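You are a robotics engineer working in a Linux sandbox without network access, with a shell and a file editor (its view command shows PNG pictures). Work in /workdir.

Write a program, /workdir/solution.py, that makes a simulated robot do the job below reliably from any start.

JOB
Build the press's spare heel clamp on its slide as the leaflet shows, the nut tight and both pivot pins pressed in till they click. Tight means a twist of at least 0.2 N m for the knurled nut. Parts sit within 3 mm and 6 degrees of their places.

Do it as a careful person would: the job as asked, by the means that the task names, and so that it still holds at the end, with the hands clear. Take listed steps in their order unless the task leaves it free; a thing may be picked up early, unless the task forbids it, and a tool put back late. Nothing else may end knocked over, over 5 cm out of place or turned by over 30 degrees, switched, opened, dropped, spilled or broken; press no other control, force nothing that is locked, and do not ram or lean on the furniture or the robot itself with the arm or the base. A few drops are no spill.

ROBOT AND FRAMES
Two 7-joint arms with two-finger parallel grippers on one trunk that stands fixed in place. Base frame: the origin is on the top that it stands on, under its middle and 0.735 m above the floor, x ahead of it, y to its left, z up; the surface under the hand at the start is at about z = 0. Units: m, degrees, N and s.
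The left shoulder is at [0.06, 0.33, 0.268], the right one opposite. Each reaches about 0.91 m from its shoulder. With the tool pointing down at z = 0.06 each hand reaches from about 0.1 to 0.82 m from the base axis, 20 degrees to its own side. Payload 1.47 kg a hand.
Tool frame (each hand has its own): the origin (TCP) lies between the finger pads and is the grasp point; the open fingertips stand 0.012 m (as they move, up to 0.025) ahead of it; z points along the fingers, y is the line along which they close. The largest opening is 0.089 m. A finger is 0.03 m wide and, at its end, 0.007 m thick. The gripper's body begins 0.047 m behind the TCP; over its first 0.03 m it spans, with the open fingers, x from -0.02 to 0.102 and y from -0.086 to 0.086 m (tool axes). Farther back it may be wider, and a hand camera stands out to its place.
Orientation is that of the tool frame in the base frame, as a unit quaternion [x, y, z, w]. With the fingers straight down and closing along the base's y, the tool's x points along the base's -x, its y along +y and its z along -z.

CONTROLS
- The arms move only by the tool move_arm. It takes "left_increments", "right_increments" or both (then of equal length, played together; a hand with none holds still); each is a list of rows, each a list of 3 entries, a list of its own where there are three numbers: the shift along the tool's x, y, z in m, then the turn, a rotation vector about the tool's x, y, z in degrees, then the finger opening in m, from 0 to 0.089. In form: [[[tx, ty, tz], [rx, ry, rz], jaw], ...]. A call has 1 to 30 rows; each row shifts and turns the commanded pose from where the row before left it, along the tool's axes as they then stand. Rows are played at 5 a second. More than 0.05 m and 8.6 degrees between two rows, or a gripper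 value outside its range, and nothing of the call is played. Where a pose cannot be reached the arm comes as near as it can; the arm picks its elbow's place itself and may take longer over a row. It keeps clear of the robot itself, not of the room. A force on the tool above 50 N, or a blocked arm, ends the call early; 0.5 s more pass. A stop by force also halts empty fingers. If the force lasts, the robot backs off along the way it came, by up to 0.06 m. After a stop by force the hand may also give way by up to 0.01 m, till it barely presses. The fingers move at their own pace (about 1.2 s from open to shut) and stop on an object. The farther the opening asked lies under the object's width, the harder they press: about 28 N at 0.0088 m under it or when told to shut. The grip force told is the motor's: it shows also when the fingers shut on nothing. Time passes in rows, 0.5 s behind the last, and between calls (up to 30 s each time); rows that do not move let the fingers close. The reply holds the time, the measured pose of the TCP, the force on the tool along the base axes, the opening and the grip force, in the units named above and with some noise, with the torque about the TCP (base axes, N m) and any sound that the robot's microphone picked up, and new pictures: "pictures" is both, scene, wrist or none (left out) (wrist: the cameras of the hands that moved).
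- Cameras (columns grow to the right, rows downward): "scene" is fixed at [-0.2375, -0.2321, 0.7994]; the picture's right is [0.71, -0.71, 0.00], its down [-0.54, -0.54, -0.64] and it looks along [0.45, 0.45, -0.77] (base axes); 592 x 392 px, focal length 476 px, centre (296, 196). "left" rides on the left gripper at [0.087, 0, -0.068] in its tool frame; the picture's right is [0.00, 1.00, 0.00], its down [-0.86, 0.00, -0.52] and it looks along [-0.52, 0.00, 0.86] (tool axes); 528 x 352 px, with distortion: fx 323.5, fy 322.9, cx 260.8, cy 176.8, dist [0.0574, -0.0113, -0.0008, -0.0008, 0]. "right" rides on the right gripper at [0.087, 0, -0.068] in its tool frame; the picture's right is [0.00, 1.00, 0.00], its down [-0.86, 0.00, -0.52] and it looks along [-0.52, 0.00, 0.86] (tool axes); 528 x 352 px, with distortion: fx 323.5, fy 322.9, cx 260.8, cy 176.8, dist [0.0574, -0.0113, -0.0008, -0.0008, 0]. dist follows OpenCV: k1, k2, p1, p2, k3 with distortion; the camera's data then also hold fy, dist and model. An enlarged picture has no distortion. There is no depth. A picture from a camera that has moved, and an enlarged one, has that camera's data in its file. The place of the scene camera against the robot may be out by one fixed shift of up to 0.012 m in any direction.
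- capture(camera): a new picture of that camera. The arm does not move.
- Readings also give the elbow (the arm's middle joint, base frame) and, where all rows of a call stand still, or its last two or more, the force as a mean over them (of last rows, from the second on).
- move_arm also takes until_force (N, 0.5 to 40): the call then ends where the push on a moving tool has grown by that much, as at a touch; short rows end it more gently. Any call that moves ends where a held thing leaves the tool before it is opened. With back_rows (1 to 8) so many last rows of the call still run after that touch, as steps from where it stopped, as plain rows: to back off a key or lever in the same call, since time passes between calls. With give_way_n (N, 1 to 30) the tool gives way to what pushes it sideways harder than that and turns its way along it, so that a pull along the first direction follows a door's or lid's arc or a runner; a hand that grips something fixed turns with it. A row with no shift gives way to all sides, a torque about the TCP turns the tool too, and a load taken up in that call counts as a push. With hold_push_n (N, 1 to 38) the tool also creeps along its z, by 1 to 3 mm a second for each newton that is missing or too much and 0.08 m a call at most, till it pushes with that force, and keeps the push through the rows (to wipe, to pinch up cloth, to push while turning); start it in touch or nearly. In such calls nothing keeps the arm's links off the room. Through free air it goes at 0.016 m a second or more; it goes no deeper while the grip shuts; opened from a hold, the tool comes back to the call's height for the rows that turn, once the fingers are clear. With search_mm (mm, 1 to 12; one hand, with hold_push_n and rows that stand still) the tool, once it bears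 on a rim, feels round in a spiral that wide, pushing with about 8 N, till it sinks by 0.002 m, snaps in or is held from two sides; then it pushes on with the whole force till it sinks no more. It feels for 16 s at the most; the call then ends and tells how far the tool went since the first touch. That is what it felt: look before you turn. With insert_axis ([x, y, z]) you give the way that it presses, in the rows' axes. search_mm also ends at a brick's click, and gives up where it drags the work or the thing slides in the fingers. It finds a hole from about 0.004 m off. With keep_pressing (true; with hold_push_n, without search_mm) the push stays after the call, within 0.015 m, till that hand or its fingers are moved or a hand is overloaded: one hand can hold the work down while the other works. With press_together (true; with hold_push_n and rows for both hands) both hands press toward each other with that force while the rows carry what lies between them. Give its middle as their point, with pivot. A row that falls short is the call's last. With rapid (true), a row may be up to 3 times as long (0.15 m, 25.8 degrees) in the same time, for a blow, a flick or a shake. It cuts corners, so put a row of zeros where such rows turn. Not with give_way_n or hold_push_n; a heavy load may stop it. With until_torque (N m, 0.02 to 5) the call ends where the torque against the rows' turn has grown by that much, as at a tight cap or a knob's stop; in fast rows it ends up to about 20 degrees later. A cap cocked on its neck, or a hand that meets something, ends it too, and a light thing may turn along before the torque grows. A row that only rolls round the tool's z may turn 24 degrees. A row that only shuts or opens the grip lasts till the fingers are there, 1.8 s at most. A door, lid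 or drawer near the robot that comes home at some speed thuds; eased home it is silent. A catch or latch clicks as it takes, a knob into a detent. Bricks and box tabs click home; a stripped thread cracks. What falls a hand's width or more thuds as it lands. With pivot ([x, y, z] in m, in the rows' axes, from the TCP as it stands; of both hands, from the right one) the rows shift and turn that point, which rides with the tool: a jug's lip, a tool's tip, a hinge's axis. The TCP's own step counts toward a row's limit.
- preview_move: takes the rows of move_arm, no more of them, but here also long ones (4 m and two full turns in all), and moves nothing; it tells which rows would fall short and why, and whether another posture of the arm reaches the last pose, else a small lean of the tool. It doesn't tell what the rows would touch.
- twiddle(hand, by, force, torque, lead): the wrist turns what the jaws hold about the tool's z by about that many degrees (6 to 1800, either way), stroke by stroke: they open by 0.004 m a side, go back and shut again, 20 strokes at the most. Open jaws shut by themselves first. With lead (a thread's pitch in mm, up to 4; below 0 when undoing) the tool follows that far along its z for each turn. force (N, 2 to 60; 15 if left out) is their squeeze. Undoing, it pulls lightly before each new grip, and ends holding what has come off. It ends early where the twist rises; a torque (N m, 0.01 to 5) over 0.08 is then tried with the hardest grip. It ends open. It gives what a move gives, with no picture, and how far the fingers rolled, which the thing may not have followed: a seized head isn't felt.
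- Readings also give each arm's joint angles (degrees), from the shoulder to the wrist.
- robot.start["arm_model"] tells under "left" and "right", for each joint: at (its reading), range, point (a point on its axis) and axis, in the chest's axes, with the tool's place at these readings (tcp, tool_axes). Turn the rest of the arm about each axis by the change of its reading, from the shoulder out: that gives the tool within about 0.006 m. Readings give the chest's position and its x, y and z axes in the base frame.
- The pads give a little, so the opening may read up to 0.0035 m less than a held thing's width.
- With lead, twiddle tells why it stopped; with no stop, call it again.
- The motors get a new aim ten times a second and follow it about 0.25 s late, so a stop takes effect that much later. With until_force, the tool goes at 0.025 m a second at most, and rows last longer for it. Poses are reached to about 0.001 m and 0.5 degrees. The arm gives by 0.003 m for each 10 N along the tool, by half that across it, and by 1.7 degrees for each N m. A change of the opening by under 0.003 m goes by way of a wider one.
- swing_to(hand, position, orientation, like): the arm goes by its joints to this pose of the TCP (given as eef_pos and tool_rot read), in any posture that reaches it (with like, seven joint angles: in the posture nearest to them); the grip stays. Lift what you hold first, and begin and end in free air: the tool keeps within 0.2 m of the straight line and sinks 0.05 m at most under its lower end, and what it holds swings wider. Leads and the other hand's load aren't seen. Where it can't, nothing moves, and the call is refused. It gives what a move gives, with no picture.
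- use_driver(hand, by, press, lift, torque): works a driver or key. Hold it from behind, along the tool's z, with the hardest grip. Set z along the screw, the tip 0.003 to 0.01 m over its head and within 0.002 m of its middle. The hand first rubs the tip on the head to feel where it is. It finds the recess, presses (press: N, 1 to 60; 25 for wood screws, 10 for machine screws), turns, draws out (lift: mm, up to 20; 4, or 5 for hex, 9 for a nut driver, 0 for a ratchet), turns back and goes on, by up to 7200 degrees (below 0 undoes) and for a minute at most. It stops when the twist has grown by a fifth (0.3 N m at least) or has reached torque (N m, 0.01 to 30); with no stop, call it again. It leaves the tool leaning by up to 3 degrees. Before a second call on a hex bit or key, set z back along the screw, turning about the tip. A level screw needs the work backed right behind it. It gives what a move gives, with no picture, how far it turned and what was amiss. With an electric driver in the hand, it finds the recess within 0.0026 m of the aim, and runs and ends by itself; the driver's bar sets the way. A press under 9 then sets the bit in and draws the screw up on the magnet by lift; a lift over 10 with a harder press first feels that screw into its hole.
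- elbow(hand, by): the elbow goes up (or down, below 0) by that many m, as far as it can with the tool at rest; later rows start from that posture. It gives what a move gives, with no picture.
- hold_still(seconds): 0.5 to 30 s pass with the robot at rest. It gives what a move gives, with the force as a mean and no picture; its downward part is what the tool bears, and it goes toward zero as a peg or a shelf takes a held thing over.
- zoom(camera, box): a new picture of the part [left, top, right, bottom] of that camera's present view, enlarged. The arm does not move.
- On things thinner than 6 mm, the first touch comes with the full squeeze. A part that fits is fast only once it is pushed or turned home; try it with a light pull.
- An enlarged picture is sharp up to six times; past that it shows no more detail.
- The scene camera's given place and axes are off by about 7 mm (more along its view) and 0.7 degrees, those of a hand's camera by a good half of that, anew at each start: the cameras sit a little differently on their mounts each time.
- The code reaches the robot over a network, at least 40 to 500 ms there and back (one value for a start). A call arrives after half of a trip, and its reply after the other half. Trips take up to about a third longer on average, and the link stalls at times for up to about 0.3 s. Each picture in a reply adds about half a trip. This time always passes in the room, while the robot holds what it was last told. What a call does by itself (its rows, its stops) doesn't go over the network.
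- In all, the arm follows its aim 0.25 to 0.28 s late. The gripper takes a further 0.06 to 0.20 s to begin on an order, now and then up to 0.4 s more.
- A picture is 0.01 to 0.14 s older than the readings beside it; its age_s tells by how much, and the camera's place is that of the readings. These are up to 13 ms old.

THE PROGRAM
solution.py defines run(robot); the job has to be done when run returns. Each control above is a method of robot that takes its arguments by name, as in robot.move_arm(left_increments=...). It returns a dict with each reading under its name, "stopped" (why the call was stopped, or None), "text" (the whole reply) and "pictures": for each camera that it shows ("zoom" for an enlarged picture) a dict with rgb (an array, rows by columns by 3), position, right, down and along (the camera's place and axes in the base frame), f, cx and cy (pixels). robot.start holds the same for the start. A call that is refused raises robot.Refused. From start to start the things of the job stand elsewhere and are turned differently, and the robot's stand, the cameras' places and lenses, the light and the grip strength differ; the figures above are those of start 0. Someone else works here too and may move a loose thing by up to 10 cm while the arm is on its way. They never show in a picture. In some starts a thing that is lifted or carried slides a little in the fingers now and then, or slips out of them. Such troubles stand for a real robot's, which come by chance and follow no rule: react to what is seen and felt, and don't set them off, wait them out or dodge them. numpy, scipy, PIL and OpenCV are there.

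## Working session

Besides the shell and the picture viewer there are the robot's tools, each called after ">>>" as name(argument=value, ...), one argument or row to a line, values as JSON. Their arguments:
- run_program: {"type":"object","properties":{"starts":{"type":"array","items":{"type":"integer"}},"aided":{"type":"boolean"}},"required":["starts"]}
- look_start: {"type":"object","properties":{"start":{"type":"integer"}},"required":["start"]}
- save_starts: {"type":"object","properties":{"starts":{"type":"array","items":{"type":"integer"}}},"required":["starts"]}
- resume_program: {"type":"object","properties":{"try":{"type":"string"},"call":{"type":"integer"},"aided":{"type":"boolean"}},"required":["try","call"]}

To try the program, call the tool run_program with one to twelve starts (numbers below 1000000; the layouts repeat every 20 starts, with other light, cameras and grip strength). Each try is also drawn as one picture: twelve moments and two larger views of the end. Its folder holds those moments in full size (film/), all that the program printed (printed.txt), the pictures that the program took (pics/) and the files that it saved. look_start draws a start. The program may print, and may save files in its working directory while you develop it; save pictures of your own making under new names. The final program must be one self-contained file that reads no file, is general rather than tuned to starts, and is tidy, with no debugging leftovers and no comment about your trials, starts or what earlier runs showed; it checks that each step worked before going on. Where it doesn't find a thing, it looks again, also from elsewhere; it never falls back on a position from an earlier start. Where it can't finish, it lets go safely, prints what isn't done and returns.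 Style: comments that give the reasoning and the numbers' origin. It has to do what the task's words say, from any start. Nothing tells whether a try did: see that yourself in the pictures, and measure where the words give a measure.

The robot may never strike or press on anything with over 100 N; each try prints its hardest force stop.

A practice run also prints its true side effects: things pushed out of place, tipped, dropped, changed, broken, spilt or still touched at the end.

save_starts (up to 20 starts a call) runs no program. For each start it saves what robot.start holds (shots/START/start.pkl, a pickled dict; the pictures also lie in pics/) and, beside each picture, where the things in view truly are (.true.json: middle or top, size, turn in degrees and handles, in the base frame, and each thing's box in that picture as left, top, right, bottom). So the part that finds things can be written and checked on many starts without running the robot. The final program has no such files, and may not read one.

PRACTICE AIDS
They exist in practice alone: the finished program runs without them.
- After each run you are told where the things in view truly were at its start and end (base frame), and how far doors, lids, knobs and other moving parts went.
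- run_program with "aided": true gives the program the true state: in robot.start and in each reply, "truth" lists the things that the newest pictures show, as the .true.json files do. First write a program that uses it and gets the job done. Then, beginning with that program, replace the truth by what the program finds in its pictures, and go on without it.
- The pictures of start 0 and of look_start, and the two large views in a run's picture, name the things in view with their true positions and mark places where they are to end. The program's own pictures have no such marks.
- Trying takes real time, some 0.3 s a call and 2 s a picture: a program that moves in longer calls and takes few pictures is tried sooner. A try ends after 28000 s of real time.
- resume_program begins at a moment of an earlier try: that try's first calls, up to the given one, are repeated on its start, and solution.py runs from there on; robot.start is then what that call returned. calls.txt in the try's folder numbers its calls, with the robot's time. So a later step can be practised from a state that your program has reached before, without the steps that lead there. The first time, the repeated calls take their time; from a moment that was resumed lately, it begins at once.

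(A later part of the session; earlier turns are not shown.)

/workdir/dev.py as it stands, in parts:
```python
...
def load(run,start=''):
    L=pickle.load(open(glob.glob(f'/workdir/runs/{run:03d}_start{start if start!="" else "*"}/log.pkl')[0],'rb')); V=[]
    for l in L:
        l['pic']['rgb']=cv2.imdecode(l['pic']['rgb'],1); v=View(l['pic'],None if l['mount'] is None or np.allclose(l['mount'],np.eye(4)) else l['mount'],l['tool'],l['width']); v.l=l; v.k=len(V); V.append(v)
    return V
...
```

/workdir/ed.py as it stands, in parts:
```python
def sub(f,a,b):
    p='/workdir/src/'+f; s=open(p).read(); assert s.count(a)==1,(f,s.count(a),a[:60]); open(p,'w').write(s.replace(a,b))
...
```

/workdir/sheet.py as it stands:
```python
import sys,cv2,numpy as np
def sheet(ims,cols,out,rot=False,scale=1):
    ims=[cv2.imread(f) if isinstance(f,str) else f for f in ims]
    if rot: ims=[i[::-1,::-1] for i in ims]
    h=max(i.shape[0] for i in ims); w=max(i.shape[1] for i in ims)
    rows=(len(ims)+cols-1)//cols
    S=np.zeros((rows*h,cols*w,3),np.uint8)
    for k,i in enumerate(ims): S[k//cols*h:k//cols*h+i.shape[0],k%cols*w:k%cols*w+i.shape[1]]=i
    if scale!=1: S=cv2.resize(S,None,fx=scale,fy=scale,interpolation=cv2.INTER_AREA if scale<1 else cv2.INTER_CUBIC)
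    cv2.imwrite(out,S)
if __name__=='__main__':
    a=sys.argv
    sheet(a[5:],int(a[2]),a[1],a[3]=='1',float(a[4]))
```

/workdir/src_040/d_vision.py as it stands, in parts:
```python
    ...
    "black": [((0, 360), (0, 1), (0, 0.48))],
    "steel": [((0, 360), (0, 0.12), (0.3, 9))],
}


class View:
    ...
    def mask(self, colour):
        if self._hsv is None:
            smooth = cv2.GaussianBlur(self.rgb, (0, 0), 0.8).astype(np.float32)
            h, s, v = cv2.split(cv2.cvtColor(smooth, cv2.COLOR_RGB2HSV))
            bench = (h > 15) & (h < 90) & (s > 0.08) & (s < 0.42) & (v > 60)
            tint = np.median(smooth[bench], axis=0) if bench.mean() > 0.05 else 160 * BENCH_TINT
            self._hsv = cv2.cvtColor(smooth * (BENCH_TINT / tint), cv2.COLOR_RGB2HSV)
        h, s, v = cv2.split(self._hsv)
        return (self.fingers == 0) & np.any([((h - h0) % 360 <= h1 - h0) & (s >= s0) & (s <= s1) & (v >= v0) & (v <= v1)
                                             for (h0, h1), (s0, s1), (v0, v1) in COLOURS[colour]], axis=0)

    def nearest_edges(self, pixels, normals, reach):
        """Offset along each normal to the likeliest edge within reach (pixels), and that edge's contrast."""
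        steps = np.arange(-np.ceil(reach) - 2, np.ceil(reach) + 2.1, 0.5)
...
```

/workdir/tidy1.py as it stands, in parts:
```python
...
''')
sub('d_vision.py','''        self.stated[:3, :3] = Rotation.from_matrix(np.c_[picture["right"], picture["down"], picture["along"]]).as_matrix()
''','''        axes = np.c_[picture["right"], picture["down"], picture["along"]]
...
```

>>> run_program(
  starts=[142,7,15,47,137,70,139,64],
)

```text
start 142: the program ran to its end; ended at 159 s after 98 calls; force stops 0; side effects: none; picture: runs/042_start142/film.png
truly, at the start (base frame, m): height ring middle [0.234, -0.01, 0.006], turned -161.0 degrees; last pin middle [0.138, -0.091, 0.038], turned 161.0 degrees; heel band middle [0.215, 0.52, 0.018], turned -102.0 degrees; clamp arm middle [0.261, 0.326, 0.014], turned -91.0 degrees; clamp arm middle [0.314, 0.397, 0.014], turned -85.0 degrees; tie bar middle [0.385, -0.007, 0.005], turned -93.0 degrees; knurled nut middle [0.325, -0.041, 0.009], turned 144.0 degrees; pivot pin middle [0.155, -0.042, 0.024], turned 161.0 degrees; pivot pin middle [0.12, -0.14, 0.024], turned 161.0 degrees; heel clamp leaflet middle [0.545, 0.192, 0.133], turned -88.0 degrees; cedar heel block middle [0.292, -0.206, 0.025], turned 4.0 degrees; pin block middle [0.138, -0.091, 0.014], turned -109.0 degrees
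truly, at the end (base frame, m): height ring middle [0.22, 0.135, 0.024], turned -165.0 degrees; last pin middle [0.22, 0.135, 0.04], turned 155.0 degrees; heel band middle [0.215, 0.52, 0.018], turned -102.0 degrees; clamp arm middle [0.261, 0.326, 0.014], turned -91.0 degrees; clamp arm middle [0.314, 0.397, 0.014], turned -85.0 degrees; tie bar middle [0.385, -0.007, 0.005], turned -93.0 degrees; knurled nut middle [0.325, -0.041, 0.009], turned 144.0 degrees; pivot pin middle [0.154, -0.041, 0.024], turned 160.0 degrees; pivot pin middle [0.119, -0.139, 0.024], turned 160.0 degrees; heel clamp leaflet middle [0.545, 0.192, 0.133], turned -88.0 degrees; shoe tree leaflet middle [0.519, -0.42, 0.133], turned -90.0 degrees; cedar toe block middle [0.298, -0.499, 0.026], turned -168.0 degrees; cedar side wing middle [0.194, -0.522, 0.024], turned -43.0 degrees; brass tube middle [0.214, -0.34, 0.018], turned 180.0 degrees; tube rest middle [0.195, -0.34, 0.009], turned -90.0 degrees; brass tube middle [0.174, -0.34, 0.018], turned 180.0 degrees

start 7: the program ran to its end; ended at 190 s after 117 calls; force stops 0; side effects: none; picture: runs/042_start7/film.png
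truly, at the start (base frame, m): height ring middle [0.495, 0.437, 0.006], turned -67.0 degrees; last pin middle [0.59, 0.325, 0.038], turned -79.0 degrees; heel band middle [0.19, -0.029, 0.018], turned 56.0 degrees; clamp arm middle [0.263, 0.174, 0.014], turned 53.0 degrees; clamp arm middle [0.178, 0.131, 0.014], turned 34.0 degrees; tie bar middle [0.371, 0.494, 0.005], turned 21.0 degrees; knurled nut middle [0.422, 0.43, 0.009], turned -33.0 degrees; pivot pin middle [0.539, 0.315, 0.024], turned -79.0 degrees; pivot pin middle [0.641, 0.335, 0.024], turned -79.0 degrees; heel clamp leaflet middle [0.215, 0.59, 0.133], turned 47.0 degrees; cedar heel block middle [0.575, 0.564, 0.025], turned 139.0 degrees; pin block middle [0.59, 0.325, 0.014], turned 11.0 degrees; brass tube middle [0.725, 0.604, 0.018], turned -45.0 degrees; brass tube middle [0.753, 0.576, 0.018], turned -45.0 degrees; tube rest middle [0.739, 0.591, 0.009], turned 45.0 degrees
truly, at the end (base frame, m): height ring middle [0.385, 0.272, 0.024], turned -61.0 degrees; last pin middle [0.449, 0.288, 0.052], turned -59.0 degrees; heel band middle [0.19, -0.029, 0.018], turned 56.0 degrees; clamp arm middle [0.263, 0.174, 0.014], turned 53.0 degrees; clamp arm middle [0.178, 0.131, 0.014], turned 34.0 degrees; tie bar middle [0.371, 0.494, 0.005], turned 21.0 degrees; knurled nut middle [0.422, 0.43, 0.009], turned -33.0 degrees; pivot pin middle [0.539, 0.315, 0.024], turned -78.0 degrees; pivot pin middle [0.641, 0.336, 0.024], turned -79.0 degrees; heel clamp leaflet middle [0.215, 0.59, 0.133], turned 47.0 degrees; shoe care box middle [0.282, -0.517, 0.015], turned 135.0 degrees; blue polish tin middle [0.579, -0.616, 0.015], turned 132.0 degrees; shoe tree leaflet middle [0.566,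 0.876, 0.133], turned 45.0 degrees; black polish tin middle [0.512, -0.697, 0.015], turned 122.0 degrees

start 15: the program ran to its end; ended at 210 s after 122 calls; force stops 0; side effects: none; picture: runs/042_start15/film.png
truly, at the start (base frame, m): height ring middle [0.421, -0.337, 0.006], turned -157.0 degrees; last pin middle [0.389, -0.443, 0.038], turned -118.0 degrees; heel band middle [0.161, 0.037, 0.018], turned -43.0 degrees; clamp arm middle [0.245, -0.054, 0.014], turned -54.0 degrees; clamp arm middle [0.082, -0.163, 0.014], turned -31.0 degrees; tie bar middle [0.485, -0.302, 0.005], turned -39.0 degrees; knurled nut middle [0.522, -0.268, 0.009], turned -137.0 degrees; pivot pin middle [0.344, -0.419, 0.024], turned -118.0 degrees; pivot pin middle [0.435, -0.468, 0.024], turned -118.0 degrees; heel clamp leaflet middle [0.517, 0.022, 0.133], turned -31.0 degrees; pin block middle [0.389, -0.443, 0.014], turned -28.0 degrees; cedar heel block middle [0.564, -0.434, 0.025], turned 49.0 degrees; brass tube middle [0.576, -0.612, 0.018], turned -135.0 degrees; brass tube middle [0.604, -0.584, 0.018], turned -135.0 degrees; tube rest middle [0.591, -0.597, 0.009], turned -45.0 degrees; cedar side wing middle [0.718, -0.726, 0.024], turned 2.0 degrees
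truly, at the end (base frame, m): height ring middle [0.273, -0.243, 0.024], turned -156.0 degrees; last pin middle [0.272, -0.244, 0.04], turned -134.0 degrees; heel band middle [0.161, 0.037, 0.018], turned -43.0 degrees; clamp arm middle [0.245, -0.054, 0.014], turned -54.0 degrees; clamp arm middle [0.082, -0.163, 0.014], turned -31.0 degrees; tie bar middle [0.485, -0.302, 0.005], turned -39.0 degrees; knurled nut middle [0.522, -0.268, 0.009], turned -137.0 degrees; pivot pin middle [0.344, -0.418, 0.024], turned -118.0 degrees; pivot pin middle [0.435, -0.468, 0.024], turned -118.0 degrees; heel clamp leaflet middle [0.517, 0.022, 0.133], turned -31.0 degrees

start 47: the program ran to its end; ended at 180 s after 124 calls; force stops 0; side effects: none; picture: runs/042_start47/film.png
truly, at the start (base frame, m): height ring middle [0.495, 0.437, 0.006], turned -67.0 degrees; last pin middle [0.59, 0.325, 0.038], turned -79.0 degrees; heel band middle [0.19, -0.029, 0.018], turned 56.0 degrees; clamp arm middle [0.263, 0.174, 0.014], turned 53.0 degrees; clamp arm middle [0.178, 0.131, 0.014], turned 34.0 degrees; tie bar middle [0.371, 0.494, 0.005], turned 21.0 degrees; knurled nut middle [0.422, 0.43, 0.009], turned -33.0 degrees; pivot pin middle [0.539, 0.315, 0.024], turned -79.0 degrees; pivot pin middle [0.641, 0.335, 0.024], turned -79.0 degrees; heel clamp leaflet middle [0.215, 0.59, 0.133], turned 47.0 degrees; cedar heel block middle [0.575, 0.564, 0.025], turned 139.0 degrees; pin block middle [0.59, 0.325, 0.014], turned 11.0 degrees
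truly, at the end (base frame, m): height ring middle [0.385, 0.272, 0.024], turned -73.0 degrees; last pin middle [0.443, 0.287, 0.052], turned -62.0 degrees; heel band middle [0.19, -0.029, 0.018], turned 56.0 degrees; clamp arm middle [0.263, 0.174, 0.014], turned 53.0 degrees; clamp arm middle [0.178, 0.131, 0.014], turned 34.0 degrees; tie bar middle [0.371, 0.494, 0.005], turned 21.0 degrees; knurled nut middle [0.422, 0.43, 0.009], turned -33.0 degrees; pivot pin middle [0.539, 0.316, 0.024], turned -78.0 degrees; pivot pin middle [0.641, 0.336, 0.024], turned -78.0 degrees; heel clamp leaflet middle [0.215, 0.59, 0.133], turned 47.0 degrees; shoe care box middle [0.282, -0.517, 0.015], turned 135.0 degrees; blue polish tin middle [0.579, -0.616, 0.015], turned 132.0 degrees; shoe tree leaflet middle [0.566, 0.876, 0.133], turned 45.0 degrees; black polish tin middle [0.512, -0.697, 0.015], turned 122.0 degrees

start 137: the program ran to its end; ended at 180 s after 111 calls; force stops 0; side effects: none; picture: runs/042_start137/film.png
truly, at the start (base frame, m): height ring middle [0.267, -0.515, 0.006], turned 179.0 degrees; last pin middle [0.155, -0.596, 0.038], turned 151.0 degrees; heel band middle [0.15, -0.015, 0.018], turned -87.0 degrees; clamp arm middle [0.157, -0.216, 0.014], turned -96.0 degrees; clamp arm middle [0.142, -0.13, 0.014], turned -101.0 degrees; tie bar middle [0.319, -0.561, 0.005], turned -92.0 degrees; knurled nut middle [0.259, -0.583, 0.009], turned -160.0 degrees; pivot pin middle [0.181, -0.551, 0.024], turned 151.0 degrees; pivot pin middle [0.13, -0.642, 0.024], turned 151.0 degrees; brass tube middle [0.174, -0.84, 0.018], turned 180.0 degrees; pin block middle [0.155, -0.596, 0.014], turned -119.0 degrees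; brass tube middle [0.214, -0.84, 0.018], turned 180.0 degrees; tube rest middle [0.195, -0.84, 0.009], turned -90.0 degrees; cedar heel block middle [0.292, -0.706, 0.025], turned 4.0 degrees; cedar side wing middle [0.194, -1.022, 0.024], turned -43.0 degrees
truly, at the end (base frame, m): height ring middle [0.22, -0.365, 0.024], turned -157.0 degrees; last pin middle [0.219, -0.365, 0.04], turned -178.0 degrees; heel band middle [0.15, -0.015, 0.018], turned -87.0 degrees; clamp arm middle [0.157, -0.216, 0.014], turned -96.0 degrees; clamp arm middle [0.142, -0.13, 0.014], turned -101.0 degrees; tie bar middle [0.319, -0.561, 0.005], turned -92.0 degrees; knurled nut middle [0.259, -0.583, 0.009], turned -160.0 degrees; pivot pin middle [0.181, -0.55, 0.024], turned 151.0 degrees; pivot pin middle [0.13, -0.641, 0.024], turned 151.0 degrees; brass tube middle [0.174, -0.84, 0.018], turned 180.0 degrees; pin block middle [0.155, -0.596, 0.014], turned -119.0 degrees; tube rest middle [0.195, -0.84, 0.009], turned -90.0 degrees; brass tube middle [0.214, -0.84, 0.018], turned 180.0 degrees; cedar heel block middle [0.292, -0.706, 0.025], turned 4.0 degrees

start 70: the program ran to its end; ended at 167 s after 97 calls; force stops 0; side effects: none; picture: runs/042_start70/film.png
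truly, at the start (base frame, m): height ring middle [0.247, -0.011, 0.006], turned 161.0 degrees; last pin middle [0.128, -0.008, 0.038], turned -157.0 degrees; heel band middle [0.337, 0.518, 0.018], turned -80.0 degrees; clamp arm middle [0.281, 0.309, 0.014], turned -103.0 degrees; clamp arm middle [0.302, 0.398, 0.014], turned -85.0 degrees; tie bar middle [0.319, -0.069, 0.005], turned -85.0 degrees; knurled nut middle [0.268, -0.074, 0.009], turned -163.0 degrees; pivot pin middle [0.107, 0.04, 0.024], turned -157.0 degrees; pivot pin middle [0.148, -0.056, 0.024], turned -157.0 degrees; heel clamp leaflet middle [0.563, 0.094, 0.133], turned -72.0 degrees; cedar heel block middle [0.292, -0.206, 0.025], turned 4.0 degrees; pin block middle [0.128, -0.008, 0.014], turned -67.0 degrees
truly, at the end (base frame, m): height ring middle [0.22, 0.134, 0.024], turned 156.0 degrees; last pin middle [0.22, 0.135, 0.04], turned -164.0 degrees; heel band middle [0.337, 0.518, 0.018], turned -80.0 degrees; clamp arm middle [0.281, 0.309, 0.014], turned -103.0 degrees; clamp arm middle [0.302, 0.398, 0.014], turned -85.0 degrees; tie bar middle [0.319, -0.069, 0.005], turned -85.0 degrees; knurled nut middle [0.268, -0.074, 0.009], turned -163.0 degrees; pivot pin middle [0.107, 0.04, 0.024], turned -157.0 degrees; pivot pin middle [0.148, -0.056, 0.024], turned -157.0 degrees; shoe tree leaflet middle [0.519, -0.42, 0.133], turned -90.0 degrees; heel clamp leaflet middle [0.563, 0.094, 0.133], turned -72.0 degrees; cedar toe block middle [0.298, -0.499, 0.026], turned -168.0 degrees; cedar side wing middle [0.194, -0.522, 0.024], turned -43.0 degrees; brass tube middle [0.214, -0.34, 0.018], turned 180.0 degrees; tube rest middle [0.195, -0.34, 0.009], turned -90.0 degrees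; brass tube middle [0.174, -0.34, 0.018], turned 180.0 degrees

start 139: the program ran to its end; ended at 191 s after 105 calls; force stops 0; side effects: none; picture: runs/042_start139/film.png
truly, at the start (base frame, m): height ring middle [0.405, -0.271, 0.006], turned -135.0 degrees; last pin middle [0.406, -0.378, 0.038], turned -130.0 degrees; heel band middle [0.066, 0.161, 0.018], turned -58.0 degrees; clamp arm middle [0.141, -0.103, 0.014], turned -37.0 degrees; clamp arm middle [0.17, 0.035, 0.014], turned -40.0 degrees; tie bar middle [0.496, -0.252, 0.005], turned -48.0 degrees; knurled nut middle [0.458, -0.338, 0.009], turned -156.0 degrees; pivot pin middle [0.366, -0.344, 0.024], turned -130.0 degrees; pivot pin middle [0.445, -0.412, 0.024], turned -130.0 degrees; pin block middle [0.406, -0.378, 0.014], turned -40.0 degrees; heel clamp leaflet middle [0.57, -0.01, 0.133], turned -60.0 degrees; brass tube middle [0.576, -0.541, 0.018], turned -135.0 degrees; cedar heel block middle [0.564, -0.363, 0.025], turned 49.0 degrees; brass tube middle [0.604, -0.513, 0.018], turned -135.0 degrees; tube rest middle [0.591, -0.527, 0.009], turned -45.0 degrees; cedar side wing middle [0.718, -0.656, 0.024], turned 2.0 degrees
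truly, at the end (base frame, m): height ring middle [0.273, -0.174, 0.024], turned -134.0 degrees; last pin middle [0.272, -0.173, 0.04], turned -117.0 degrees; heel band middle [0.066, 0.161, 0.018], turned -58.0 degrees; clamp arm middle [0.141, -0.103, 0.014], turned -37.0 degrees; clamp arm middle [0.17, 0.035, 0.014], turned -40.0 degrees; tie bar middle [0.496, -0.252, 0.005], turned -48.0 degrees; knurled nut middle [0.458, -0.338, 0.009], turned -156.0 degrees; pivot pin middle [0.366, -0.344, 0.024], turned -130.0 degrees; pivot pin middle [0.445, -0.412, 0.024], turned -130.0 degrees; heel clamp leaflet middle [0.57, -0.01, 0.133], turned -60.0 degrees

start 64: the program ran to its end; ended at 225 s after 104 calls; force stops 0; side effects: none; picture: runs/042_start64/film.png
truly, at the start (base frame, m): height ring middle [0.374, -0.276, 0.006], turned -153.0 degrees; heel band middle [0.157, 0.157, 0.018], turned -21.0 degrees; clamp arm middle [0.242, 0.018, 0.014], turned -53.0 degrees; clamp arm middle [0.104, -0.104, 0.014], turned -42.0 degrees; tie bar middle [0.501, -0.137, 0.005], turned -22.0 degrees; knurled nut middle [0.456, -0.343, 0.009], turned -121.0 degrees; pivot pin middle [0.317, -0.393, 0.024], turned -135.0 degrees; heel clamp leaflet middle [0.582, 0.012, 0.133], turned -49.0 degrees; pin block middle [0.28, -0.356, 0.014], turned -45.0 degrees; cedar heel block middle [0.564, -0.363, 0.025], turned 49.0 degrees; brass tube middle [0.576, -0.541, 0.018], turned -135.0 degrees; brass tube middle [0.604, -0.513, 0.018], turned -135.0 degrees; tube rest middle [0.591, -0.527, 0.009], turned -45.0 degrees
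truly, at the end (base frame, m): height ring middle [0.272, -0.174, 0.024], turned -147.0 degrees; last pin middle [0.272, -0.174, 0.04], turned -147.0 degrees; heel band middle [0.157, 0.157, 0.018], turned -21.0 degrees; clamp arm middle [0.242, 0.018, 0.014], turned -53.0 degrees; clamp arm middle [0.104, -0.104, 0.014], turned -42.0 degrees; tie bar middle [0.501, -0.137, 0.005], turned -22.0 degrees; knurled nut middle [0.456, -0.343, 0.009], turned -121.0 degrees; pivot pin middle [0.242, -0.32, 0.024], turned -135.0 degrees; pivot pin middle [0.316, -0.393, 0.024], turned -135.0 degrees; heel clamp leaflet middle [0.582, 0.012, 0.133], turned -49.0 degrees
```

```bash
cd /workdir && for s in 7 47 142 15 64; do echo "#### $s"; sed -n '/== last pin/,$p' runs/042_start$s/dbg.txt | cut -c1-190 | grep -v STATE; done
```

```text
#### 7
== last pin 90.3
  choose left 1.09 1.09 True [array([ -0., 530.,  67.,   3.,   0.,   0.]), array([-10., 331.,  69.,  -5.,   0.,   0.])]
  sight 11 last pin 0.85 (590.3,325.3,28.0,23.8)
  grip 99.5 10.0 21.8 miss [-0.7 -0.6 -1.3] [-0.9 -0.8  0.6]
  DROP 0.69
last pin: dropped on purpose
SETBACK 107.8 [449.  288.5 117.9]
  cands 12 [(0.32, '(483.2,297.1,24.0,-2.9)'), (0.32, '(322.8,318.0,14.7,17.9,tilt95)'), (0.32, '(470.6,267.3,68.7,-134.2,tilt95)')]
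  cands 13 [(0.37, '(347.0,336.1,32.7,-5.1,tilt95)'), (0.36, '(339.6,598.3,14.7,-122.6,tilt95)'), (0.35, '(353.6,615.6,14.7,48.3,tilt95)')]
  cands 14 [(0.28, '(476.1,282.4,14.7,45.4,tilt95)'), (0.27, '(468.6,282.5,68.7,45.4,tilt95)'), (0.26, '(475.1,299.4,42.0,-5.1)')]
  cands 15 [(0.38, '(336.0,353.4,14.7,163.7,tilt95)'), (0.36, '(108.5,339.9,14.7,114.4,tilt95)'), (0.35, '(349.5,347.7,14.7,-25.4,tilt95)')]
  cands 16 [(0.33, '(472.8,315.9,78.0,-1.1)'), (0.3, '(471.5,295.7,68.7,46.2,tilt95)'), (0.3, '(458.6,282.7,68.7,-135.9,tilt95)')]
  cands 17 [(0.29, '(484.1,321.4,78.0,0.9)'), (0.26, '(446.4,271.8,32.7,10.9,tilt95)'), (0.25, '(484.8,320.9,68.7,65.7,tilt95)')]
  cands 18 [(0.39, '(186.5,452.3,14.7,-146.8,tilt95)'), (0.38, '(470.6,275.9,14.7,47.2,tilt95)'), (0.3, '(193.9,457.8,14.7,22.3,tilt95)')]
  cands 19 [(0.34, '(156.2,7.6,14.7,57.8,tilt95)'), (0.34, '(160.6,5.9,14.7,12.3,tilt95)'), (0.32, '(147.4,2.5,14.7,-170.3,tilt95)')]
  cands 20 [(0.31, '(453.8,268.0,68.7,-135.3,tilt95)'), (0.3, '(467.9,282.3,68.7,45.6,tilt95)'), (0.29, '(473.8,282.6,32.7,45.5,tilt95)')]
  cands 21 [(0.33, '(395.0,393.0,14.7,-43.5,tilt95)'), (0.31, '(387.3,407.2,32.7,133.7,tilt95)'), (0.29, '(380.1,408.0,14.7,133.7,tilt95)')]
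  cands 22 [(0.37, '(118.9,319.2,14.7,-82.9,tilt95)'), (0.32, '(161.2,455.9,14.7,-31.1,tilt95)'), (0.31, '(159.6,458.4,14.7,133.2,tilt95)')]
  cands 23 [(0.38, '(144.0,3.0,24.0,-2.0)'), (0.3, '(152.4,-1.0,14.7,107.0,tilt95)'), (0.29, '(162.1,-17.1,14.7,-26.2,tilt95)')]
STUCK the last pin was not found
== end 162.8
  slide 24 0.89 (0.1,0.3,0.2,-0.0)
  check 25 height ring 0.99 (-0.4,0.2,0.0,-0.3)
  check 26 last pin 0.35 (-1.8,-3.5,-0.0,0.1)
  slide 27 0.82 (0.2,-0.2,-0.0,-0.0)
  check 28 last pin 0.18 (-1.2,0.6,0.0,-0.0)
  slide 29 0.83 (0.2,0.4,0.1,0.0)
  check 30 last pin 0.25 (3.1,0.4,0.0,-0.1)
Not done: last pin.
#### 47
== last pin 88.9
  choose left 1.09 1.09 True [array([ -1., 531.,  67.,   3.,   0.,   0.]), array([-10., 330.,  69.,  -5.,   0.,   0.])]
  sight 14 last pin 0.83 (589.4,325.3,28.0,14.2)
  grip 97.2 10.0 23.3 miss [-1.6 -1.4  0.2] [0.1 0.5 0.7]
  DROP 0.72
last pin: dropped on purpose
SETBACK 105.1 [440.3 287.2 119.6]
  sight 15 last pin 0.44 (521.6,310.5,28.0,12.2)
  cands 15 [(0.35, '(264.6,564.5,14.7,42.1,tilt95)'), (0.33, '(483.0,296.4,42.0,-1.1)'), (0.32, '(481.4,296.9,24.0,5.4)')]
  cands 16 [(0.37, '(453.6,302.9,68.7,85.1,tilt95)'), (0.33, '(433.1,287.3,32.7,78.5,tilt95)'), (0.31, '(426.6,286.6,32.7,134.1,tilt95)')]
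  cands 17 [(0.28, '(454.3,269.3,68.7,-135.3,tilt95)'), (0.26, '(473.7,283.3,32.7,45.5,tilt95)'), (0.25, '(380.1,204.8,68.7,30.2,tilt95)')]
  cands 18 [(0.39, '(31.6,282.6,14.7,154.7,tilt95)'), (0.34, '(112.2,329.0,14.7,86.7,tilt95)'), (0.34, '(341.6,356.0,14.7,72.5,tilt95)')]
  cands 19 [(0.3, '(472.7,286.2,32.7,46.4,tilt95)'), (0.26, '(474.0,307.4,42.0,-0.3)'), (0.25, '(477.3,283.6,14.7,46.4,tilt95)')]
  cands 20 [(0.34, '(450.6,282.2,42.0,-0.4)'), (0.3, '(463.5,344.0,68.7,133.6,tilt95)'), (0.28, '(378.5,408.4,14.7,133.6,tilt95)')]
  cands 21 [(0.4, '(178.3,447.8,14.7,-146.8,tilt95)'), (0.38, '(418.4,424.4,24.0,-1.5)'), (0.35, '(416.1,421.6,42.0,1.3)')]
  cands 22 [(0.39, '(266.7,253.6,68.7,-61.4,tilt95)'), (0.35, '(154.9,7.7,14.7,58.8,tilt95)'), (0.32, '(147.7,-4.3,14.7,-121.5,tilt95)')]
  cands 23 [(0.27, '(474.0,283.6,32.7,45.4,tilt95)'), (0.27, '(458.9,268.5,32.7,-135.3,tilt95)'), (0.26, '(475.2,282.1,14.7,45.4,tilt95)')]
  cands 24 [(0.31, '(372.2,410.5,14.7,-20.3,tilt95)'), (0.29, '(385.9,406.7,32.7,-36.3,tilt95)'), (0.27, '(368.6,414.4,32.7,150.2,tilt95)')]
  cands 25 [(0.4, '(114.8,340.2,14.7,98.9,tilt95)'), (0.35, '(118.5,325.9,14.7,-72.4,tilt95)'), (0.3, '(388.1,378.6,32.7,-49.1,tilt95)')]
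  cands 26 [(0.36, '(151.4,5.1,24.0,1.0)'), (0.31, '(141.3,17.4,14.7,145.2,tilt95)'), (0.3, '(4.0,36.6,14.7,-11.3,tilt95)')]
STUCK the last pin was not found
== end 156.8
  slide 27 0.91 (0.0,0.3,-0.3,0.0)
  check 28 height ring 1.0 (-0.3,0.2,0.0,-0.5)
  check 29 last pin 0.26 (-3.3,-2.2,-0.0,-0.2)
  slide 30 0.87 (0.2,-0.0,-0.1,0.0)
  check 31 last pin 0.17 (-0.8,0.8,0.0,-0.1)
  slide 32 0.81 (0.1,0.0,-0.3,-0.0)
  check 33 last pin 0.12 (3.0,-0.5,0.0,0.0)
Not done: last pin.
#### 142
== last pin 92.4
  choose left 1.58 1.58 True [array([-79., 429.,  69.,  13.,   2., -10.]), array([-51., 251.,  71.,  51.,   8.,  -6.])]
  sight 11 last pin 0.83 (137.8,-91.4,28.0,71.6)
  grip 101.9 9.6 27.9 miss [1.4 1.4 0.9] [0.3 0.5 0.8]
  DROP 0.75
last pin: dropped on purpose
SETBACK 110.4 [199.3  79.  118.6]
  cands 12 [(0.77, '(199.3,78.9,42.0,2.9)'), (0.68, '(196.8,83.4,24.0,-0.8)'), (0.44, '(452.8,85.8,14.7,95.8,tilt95)')]
  examine 13 last pin 0.89 (199.3,78.9,42.0,2.9) (199.4,78.8,42.2,1.3)
  choose left 0.69 0.69 True [array([-61., 287.,  81.,   2.,   0.,   0.]), array([-51., 252.,  69.,   5.,   0.,   0.])]
  sight 15 last pin 0.95 (199.6,78.8,42.0,6.4)
  grip 132.9 9.9 27.4 miss [ 1.5 -0.4 -0.2] [ 0.3  0.  -0.4]
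  held 16 0.88 [ 1.  -0.2 -0.9] [-0.3 -1.4 -0. ] 9.9
  down [ 0.7 -0.4  1. ] [-0.4 -0.5  0.2]
  check 17 last pin 0.95 (0.3,0.2,-0.0,0.2)
== end 147.8
  slide 18 0.94 (0.0,-0.1,0.0,0.0)
  check 19 height ring 1.0 (-0.4,0.1,0.0,-0.4)
  check 20 last pin 0.99 (0.1,0.3,-0.0,0.2)
The heel clamp is built.
#### 15
== last pin 83.6
  choose right 0.7 0.7 True [array([-19., 347.,  67.,   0.,   0.,   0.]), array([ 22., 229.,  69.,  -7.,   0.,   0.])]
  sight 11 last pin 0.82 (389.8,-443.0,28.0,144.3)
  grip 92.5 9.8 23.2 miss [-0.8 -0.9  0.5] [ 0.3 -0.9 -0.2]
  DROP 0.65
last pin: dropped on purpose
SETBACK 100.6 [ 313.1 -312.7  118.1]
  cands 12 [(0.38, '(59.5,-378.3,14.7,179.2,tilt95)'), (0.35, '(84.0,-285.5,14.7,-17.6,tilt95)'), (0.35, '(100.7,-291.5,14.7,114.9,tilt95)')]
  cands 13 [(0.32, '(427.0,-261.7,78.0,3.2)'), (0.32, '(420.4,-242.9,42.0,0.9)'), (0.29, '(410.2,-225.3,14.7,-85.3,tilt95)')]
  cands 14 [(0.35, '(81.6,-373.1,14.7,-153.1,tilt95)'), (0.33, '(84.1,-372.3,14.7,3.9,tilt95)'), (0.31, '(101.0,-365.5,14.7,-115.2,tilt95)')]
  cands 15 [(0.43, '(19.2,-298.3,14.7,72.4,tilt95)'), (0.43, '(18.5,-304.6,14.7,-127.7,tilt95)'), (0.4, '(15.6,-296.7,14.7,108.0,tilt95)')]
  cands 16 [(0.35, '(93.4,-375.0,24.0,-0.0)'), (0.3, '(297.6,-336.4,24.0,-0.0)'), (0.3, '(78.7,-284.4,14.7,153.5,tilt95)')]
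  cands 17 [(0.33, '(297.4,-336.2,32.7,-160.1,tilt95)'), (0.33, '(328.8,-318.6,78.0,1.4)'), (0.33, '(291.1,-339.7,14.7,-167.7,tilt95)')]
  cands 18 [(0.62, '(315.5,-318.9,24.0,0.6)'), (0.58, '(313.9,-313.9,42.0,-4.0)'), (0.37, '(109.7,-358.8,24.0,-1.2)')]
  examine 19 last pin 0.87 (315.5,-318.9,24.0,0.6) (313.8,-313.0,41.2,-0.8)
  choose right 0.7 0.7 True [array([  4., 254.,  81.,  -5.,   0.,   0.]), array([ 22., 229.,  69.,  -7.,   0.,   0.])]
  sight 21 last pin 0.86 (314.3,-312.6,42.0,0.2)
  grip 182.1 9.7 24.2 miss [0.5 0.2 0.5] [0.  0.6 0.8]
  held 22 0.88 [ 0.6 -0.3 -0.8] [-0.  -1.2  0.1] 9.7
  down [ 0.7 -0.2  0.6] [ 0.3 -0.5 -0.6]
  check 23 last pin 0.87 (-0.1,-0.1,0.0,0.0)
== end 196.6
  slide 24 0.92 (0.2,0.5,-0.3,0.0)
  check 25 height ring 0.93 (0.8,0.3,0.0,-0.0)
  check 26 last pin 0.97 (-0.4,-0.3,-0.0,0.0)
The heel clamp is built.
#### 64
== last pin 125.9
  choose right 0.71 0.71 True [array([ -7., 224.,  67.,   4.,   0.,   0.]), array([ 36., 263.,  69.,   9.,   0.,   0.])]
  sight 12 last pin 0.65 (279.5,-356.4,28.0,139.1)
  grip 137.6 9.4 24.2 miss [ 1.9  1.1 -0.9] [-0.7  0.9  0.9]
  DROP 0.45
last pin: dropped on purpose
SETBACK 146.5 [ 277.3 -273.7  117.3]
  cands 13 [(0.64, '(274.7,-274.0,24.0,3.0)'), (0.58, '(255.5,-273.8,14.7,175.3,tilt95)'), (0.48, '(282.8,-275.2,32.7,-3.5,tilt95)')]
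  examine 14 last pin 0.58 (274.7,-274.0,24.0,3.0) (274.3,-274.0,22.6,3.1)
  choose right 0.71 0.71 True [array([ 15., 221.,  63.,   3.,   0.,   0.]), array([ 36., 263.,  69.,   9.,   0.,   0.])]
  sight 16 last pin 0.8 (275.7,-273.9,24.0,-0.3)
  grip 189.9 9.8 24.0 miss [-0.6  1.3  0.5] [ 0.5  0.5 -0.8]
  held 17 0.93 [ 0.4  0.1 -1.3] [-0.1 -1.4 -0. ] 9.8
  down [ 0.6 -0.1  1.4] [-0.4 -0.7  0. ]
  check 18 last pin 0.87 (-0.2,-0.0,0.0,0.1)
== end 207.7
  slide 19 0.89 (0.5,1.2,-0.3,0.0)
  check 20 height ring 0.91 (-0.5,-0.7,0.0,-0.3)
  check 21 last pin 0.96 (-0.5,-0.5,0.0,0.0)
The heel clamp is built.
```

```bash
cd /workdir && python3 -c "
from dev import *
ims=[]
for s,k in ((7,12),(47,15),(15,12),(142,12),(7,16),(47,19)):
    v=load(42,s)[k]; ims+= [v.rgb[...,::-1].copy(), np.dstack([v.mask('steel')]*3).astype(np.uint8)*255]
sheet(ims,4,'pics/a.png',scale=.9)
"
```

```text
(no output)
```

View /workdir/pics/a.png

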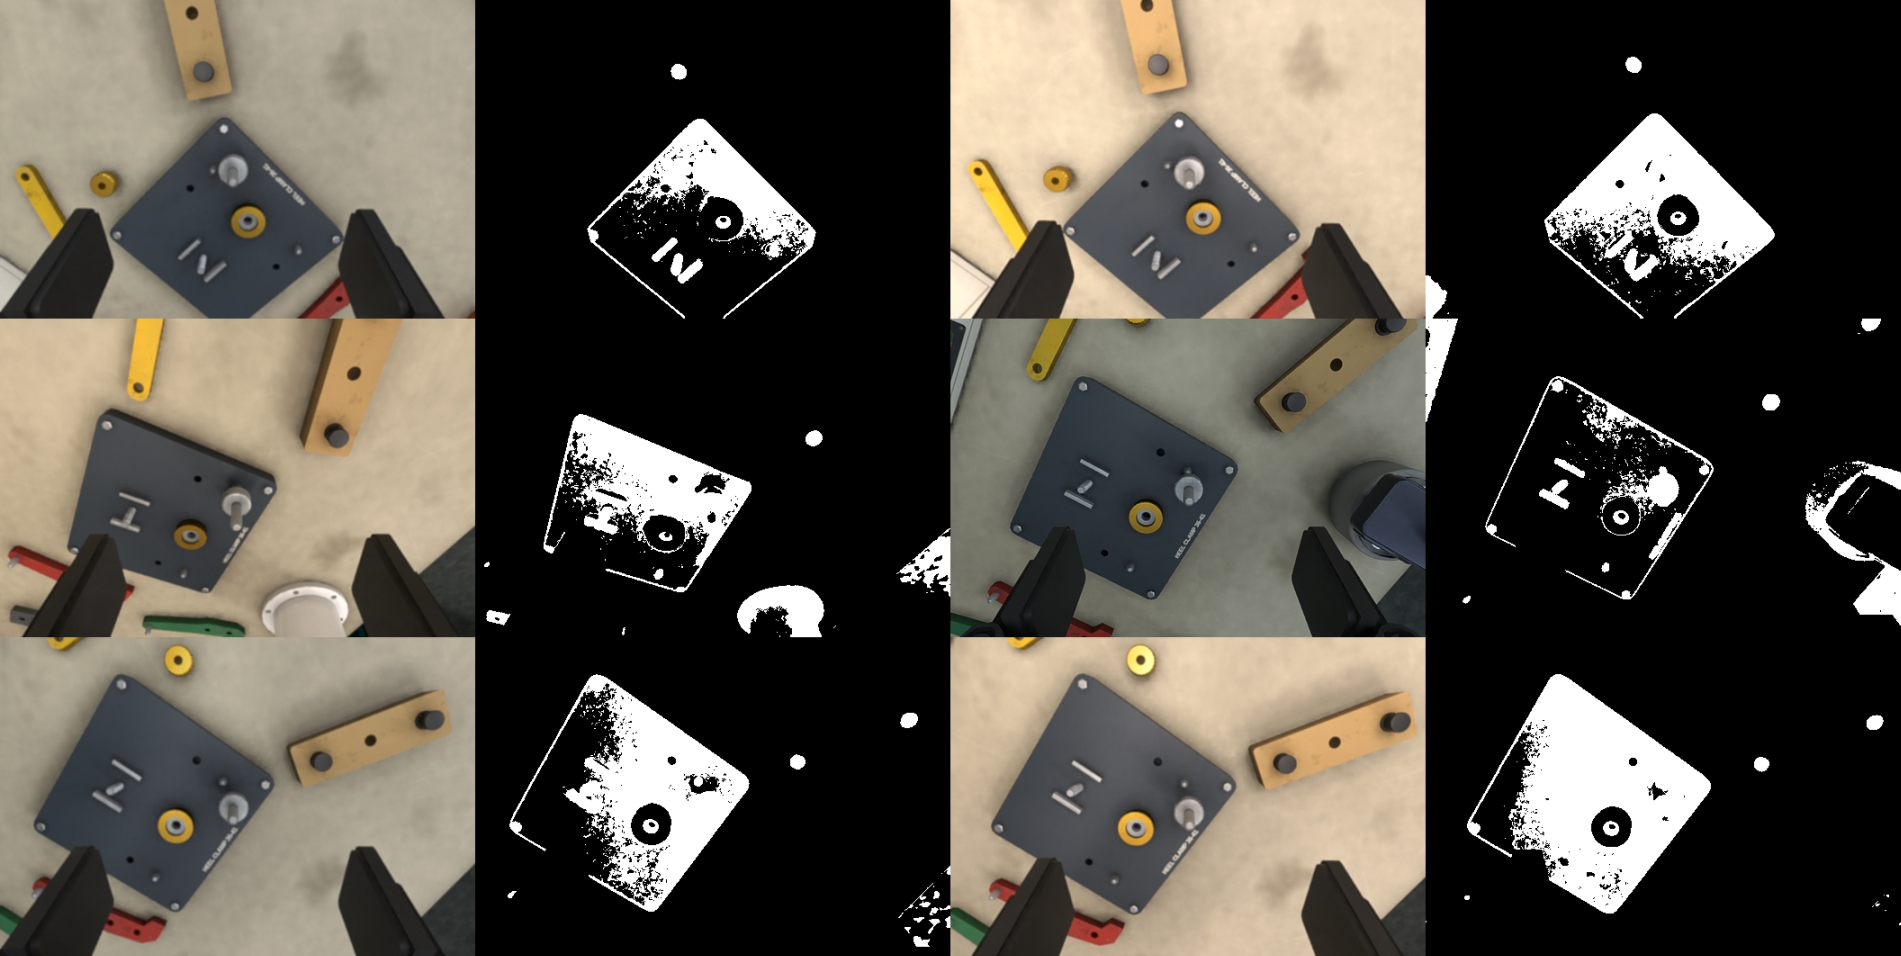

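```bash
cd /workdir && for f in $(grep -l "pin: dropped\|pin: it slipped" runs/0*/dbg.txt); do echo "$f: $(grep -h "pin: dropped\|pin: it slipped\|examine.*pin\|STUCK\|Stopped" $f | sed 's/  examine [0-9]* //; s/pivot pin//; s/([^)]*) (/(/' | head -8 | tr '\n' ';')"; done | cut -c1-420
```

```text
runs/026_start1/dbg.txt: last pin: it slipped out of the fingers;last pin 0.73 (217.7,18.3,18.0,-40.2,tilt95);last pin 0.63 (217.7,17.8,18.2,3.9,tilt95);last pin 0.62 (217.5,17.9,16.7,-18.3,tilt98);last pin 0.57 (207.4,21.6,16.1,170.2,tilt85);last pin 0.64 (217.2,17.6,17.6,-12.4,tilt97);last pin 0.61 (217.4,17.4,18.0,0.2,tilt97);last pin 0.68 (218.2,17.9,18.3,-20.1,tilt95);
runs/029_start20/dbg.txt: last pin: dropped on purpose;last pin 0.27 (158.4,1.4,43.5,115.6,tilt45);last pin 0.23 (286.6,106.1,11.9,-86.7,tilt94);last pin 0.14 (211.3,234.4,63.5,-11.3,tilt132);last pin 0.37 (159.9,0.7,45.6,148.6,tilt46);Stopped: the last pin was not found.;
runs/029_start23/dbg.txt: last pin: dropped on purpose;last pin 0.33 (153.2,49.2,42.7,160.6,tilt134);last pin 0.32 (162.9,44.5,39.2,-70.8,tilt57);last pin 0.38 (159.1,44.4,53.2,-89.3,tilt136);last pin 0.32 (157.0,53.8,51.5,143.8,tilt129);Stopped: the last pin was not found.;
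runs/029_start28/dbg.txt: last pin: dropped on purpose;last pin 0.7 (183.1,-561.0,13.8,112.5,tilt96);last pin 0.71 (325.7,-27.2,14.1,30.9,tilt95);last pin 0.71 (327.4,-28.7,14.7,48.5,tilt96);last pin 0.72 (325.3,-29.2,15.0,31.1,tilt96);last pin 0.77 (326.2,-30.1,14.2,31.2,tilt96);last pin 0.75 (326.5,-29.9,14.8,32.7,tilt96);last pin 0.68 (327.0,-29.4,14.0,33.0,tilt96);
runs/030_start20/dbg.txt: last pin: dropped on purpose;last pin 0.62 (208.1,-64.0,13.5,-148.2,tilt95);last pin 0.74 (191.5,-59.3,14.2,129.2,tilt95);last pin 0.7 (309.6,407.1,13.9,-100.6,tilt95);red arm's : dropped on purpose;red arm's  0.81 (132.5,-70.4,15.5,16.9,tilt180);red arm's  0.8 (315.9,415.4,8.4,-36.5,tilt90);red arm's  0.67 (314.0,349.3,10.2,51.4,tilt89);
runs/030_start23/dbg.txt: last pin: dropped on purpose;last pin 0.8 (163.3,53.4,41.6,3.3);red arm's : dropped on purpose;Stopped: the red arm's  could not be fitted.;
runs/030_start24/dbg.txt: last pin: dropped on purpose;last pin 0.65 (304.3,-293.6,13.6,134.6,tilt95);last pin 0.66 (499.4,-244.9,14.0,61.4,tilt95);red arm's : dropped on purpose;red arm's  0.57 (316.3,-394.5,43.1,82.1,tilt178);red arm's  0.36 (-38.0,-310.7,-10.3,-156.7,tilt86);red arm's  0.19 (69.9,10.1,61.6,-22.9,tilt149);red arm's  0.41 (299.8,-224.6,20.2,-9.6,tilt63);
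runs/030_start28/dbg.txt: last pin: dropped on purpose;last pin 0.61 (170.4,-481.6,22.5,-3.1);red arm's : dropped on purpose;red arm's  0.82 (116.9,-464.9,8.5,6.2,tilt90);red arm's  0.81 (318.5,-38.5,9.2,68.1,tilt89);red arm's  0.84 (258.3,-97.1,8.8,29.7,tilt90);red arm's  0.82 (318.4,-39.5,9.1,46.8,tilt89);red arm's  0.52 (247.9,-108.9,9.6,-147.5,tilt93);
runs/033_start54/dbg.txt: last pin: it slipped out of the fingers;Stopped: the tie bar could not be fitted.;
runs/040_start131/dbg.txt: last pin: it slipped out of the fingers;
runs/042_start137/dbg.txt: last pin: dropped on purpose;last pin 0.41 (169.7,-540.4,67.9,-40.9,tilt152);last pin 0.81 (169.8,-540.2,52.2,-0.8);
runs/042_start139/dbg.txt: last pin: dropped on purpose;last pin 0.81 (325.9,-254.5,42.3,-0.2);
runs/042_start142/dbg.txt: last pin: dropped on purpose;last pin 0.89 (199.4,78.8,42.2,1.3);
runs/042_start15/dbg.txt: last pin: dropped on purpose;last pin 0.87 (313.8,-313.0,41.2,-0.8);
runs/042_start47/dbg.txt: last pin: dropped on purpose;STUCK the last pin was not found;
runs/042_start64/dbg.txt: last pin: dropped on purpose;last pin 0.58 (274.3,-274.0,22.6,3.1);
runs/042_start7/dbg.txt: last pin: dropped on purpose;STUCK the last pin was not found;
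runs/042_start70/dbg.txt: last pin: dropped on purpose;last pin 0.74 (155.8,36.3,24.0,6.7);
```

```bash
cd /workdir && python3 - <<'E'
from ed import *
sub('d_vision.py','''        h, s, v = cv2.split(self._hsv)
        return''','''        h, s, v = cv2.split(self._hsv)
        if colour in ("paler", "darker"):  # for grey pins on the grey slide: against what lies 20 or so round them
            level = cv2.morphologyEx(cv2.medianBlur(v, 5), cv2.MORPH_OPEN, np.ones((45, 45))) if colour == "paler" \\
                else cv2.morphologyEx(cv2.medianBlur(v, 5), cv2.MORPH_CLOSE, np.ones((29, 29)))
            v = v / (level + 0.01)
        return''')
sub('d_vision.py','''    "steel": [((0, 360), (0, 0.12), (0.3, 9))],
''','''    "steel": [((0, 360), (0, 0.12), (0.3, 9))],
    "paler": [((0, 360), (0, 0.2), (1.3, 99))],
    "darker": [((0, 360), (0, 0.4), (0, 0.8))],
''')
E
python3 -c "
from dev import *
ims=[]
for s,k in ((7,12),(47,15),(15,12),(142,12),(7,16),(47,19)):
    v=load(42,s)[k]; v.mask('steel'); h,S,V=cv2.split(v._hsv)
    med=cv2.medianBlur(np.clip(V*200,0,255).astype(np.uint8),61)/200
    ims+= [v.rgb[...,::-1].copy()]+[np.dstack([m]*3).astype(np.uint8)*255 for m in (v.mask('paler'),(V>1.2*med)&(S<.2))]
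sheet(ims,6,'pics/a.png',scale=.62)
"; ./build.sh dev "ONLY=['red arm',\"red arm's pivot pin\"]; DROP={\"red arm's pivot pin\":[(0.5,0.85)]}; ROLL=25"
```

```text
(no output)
```

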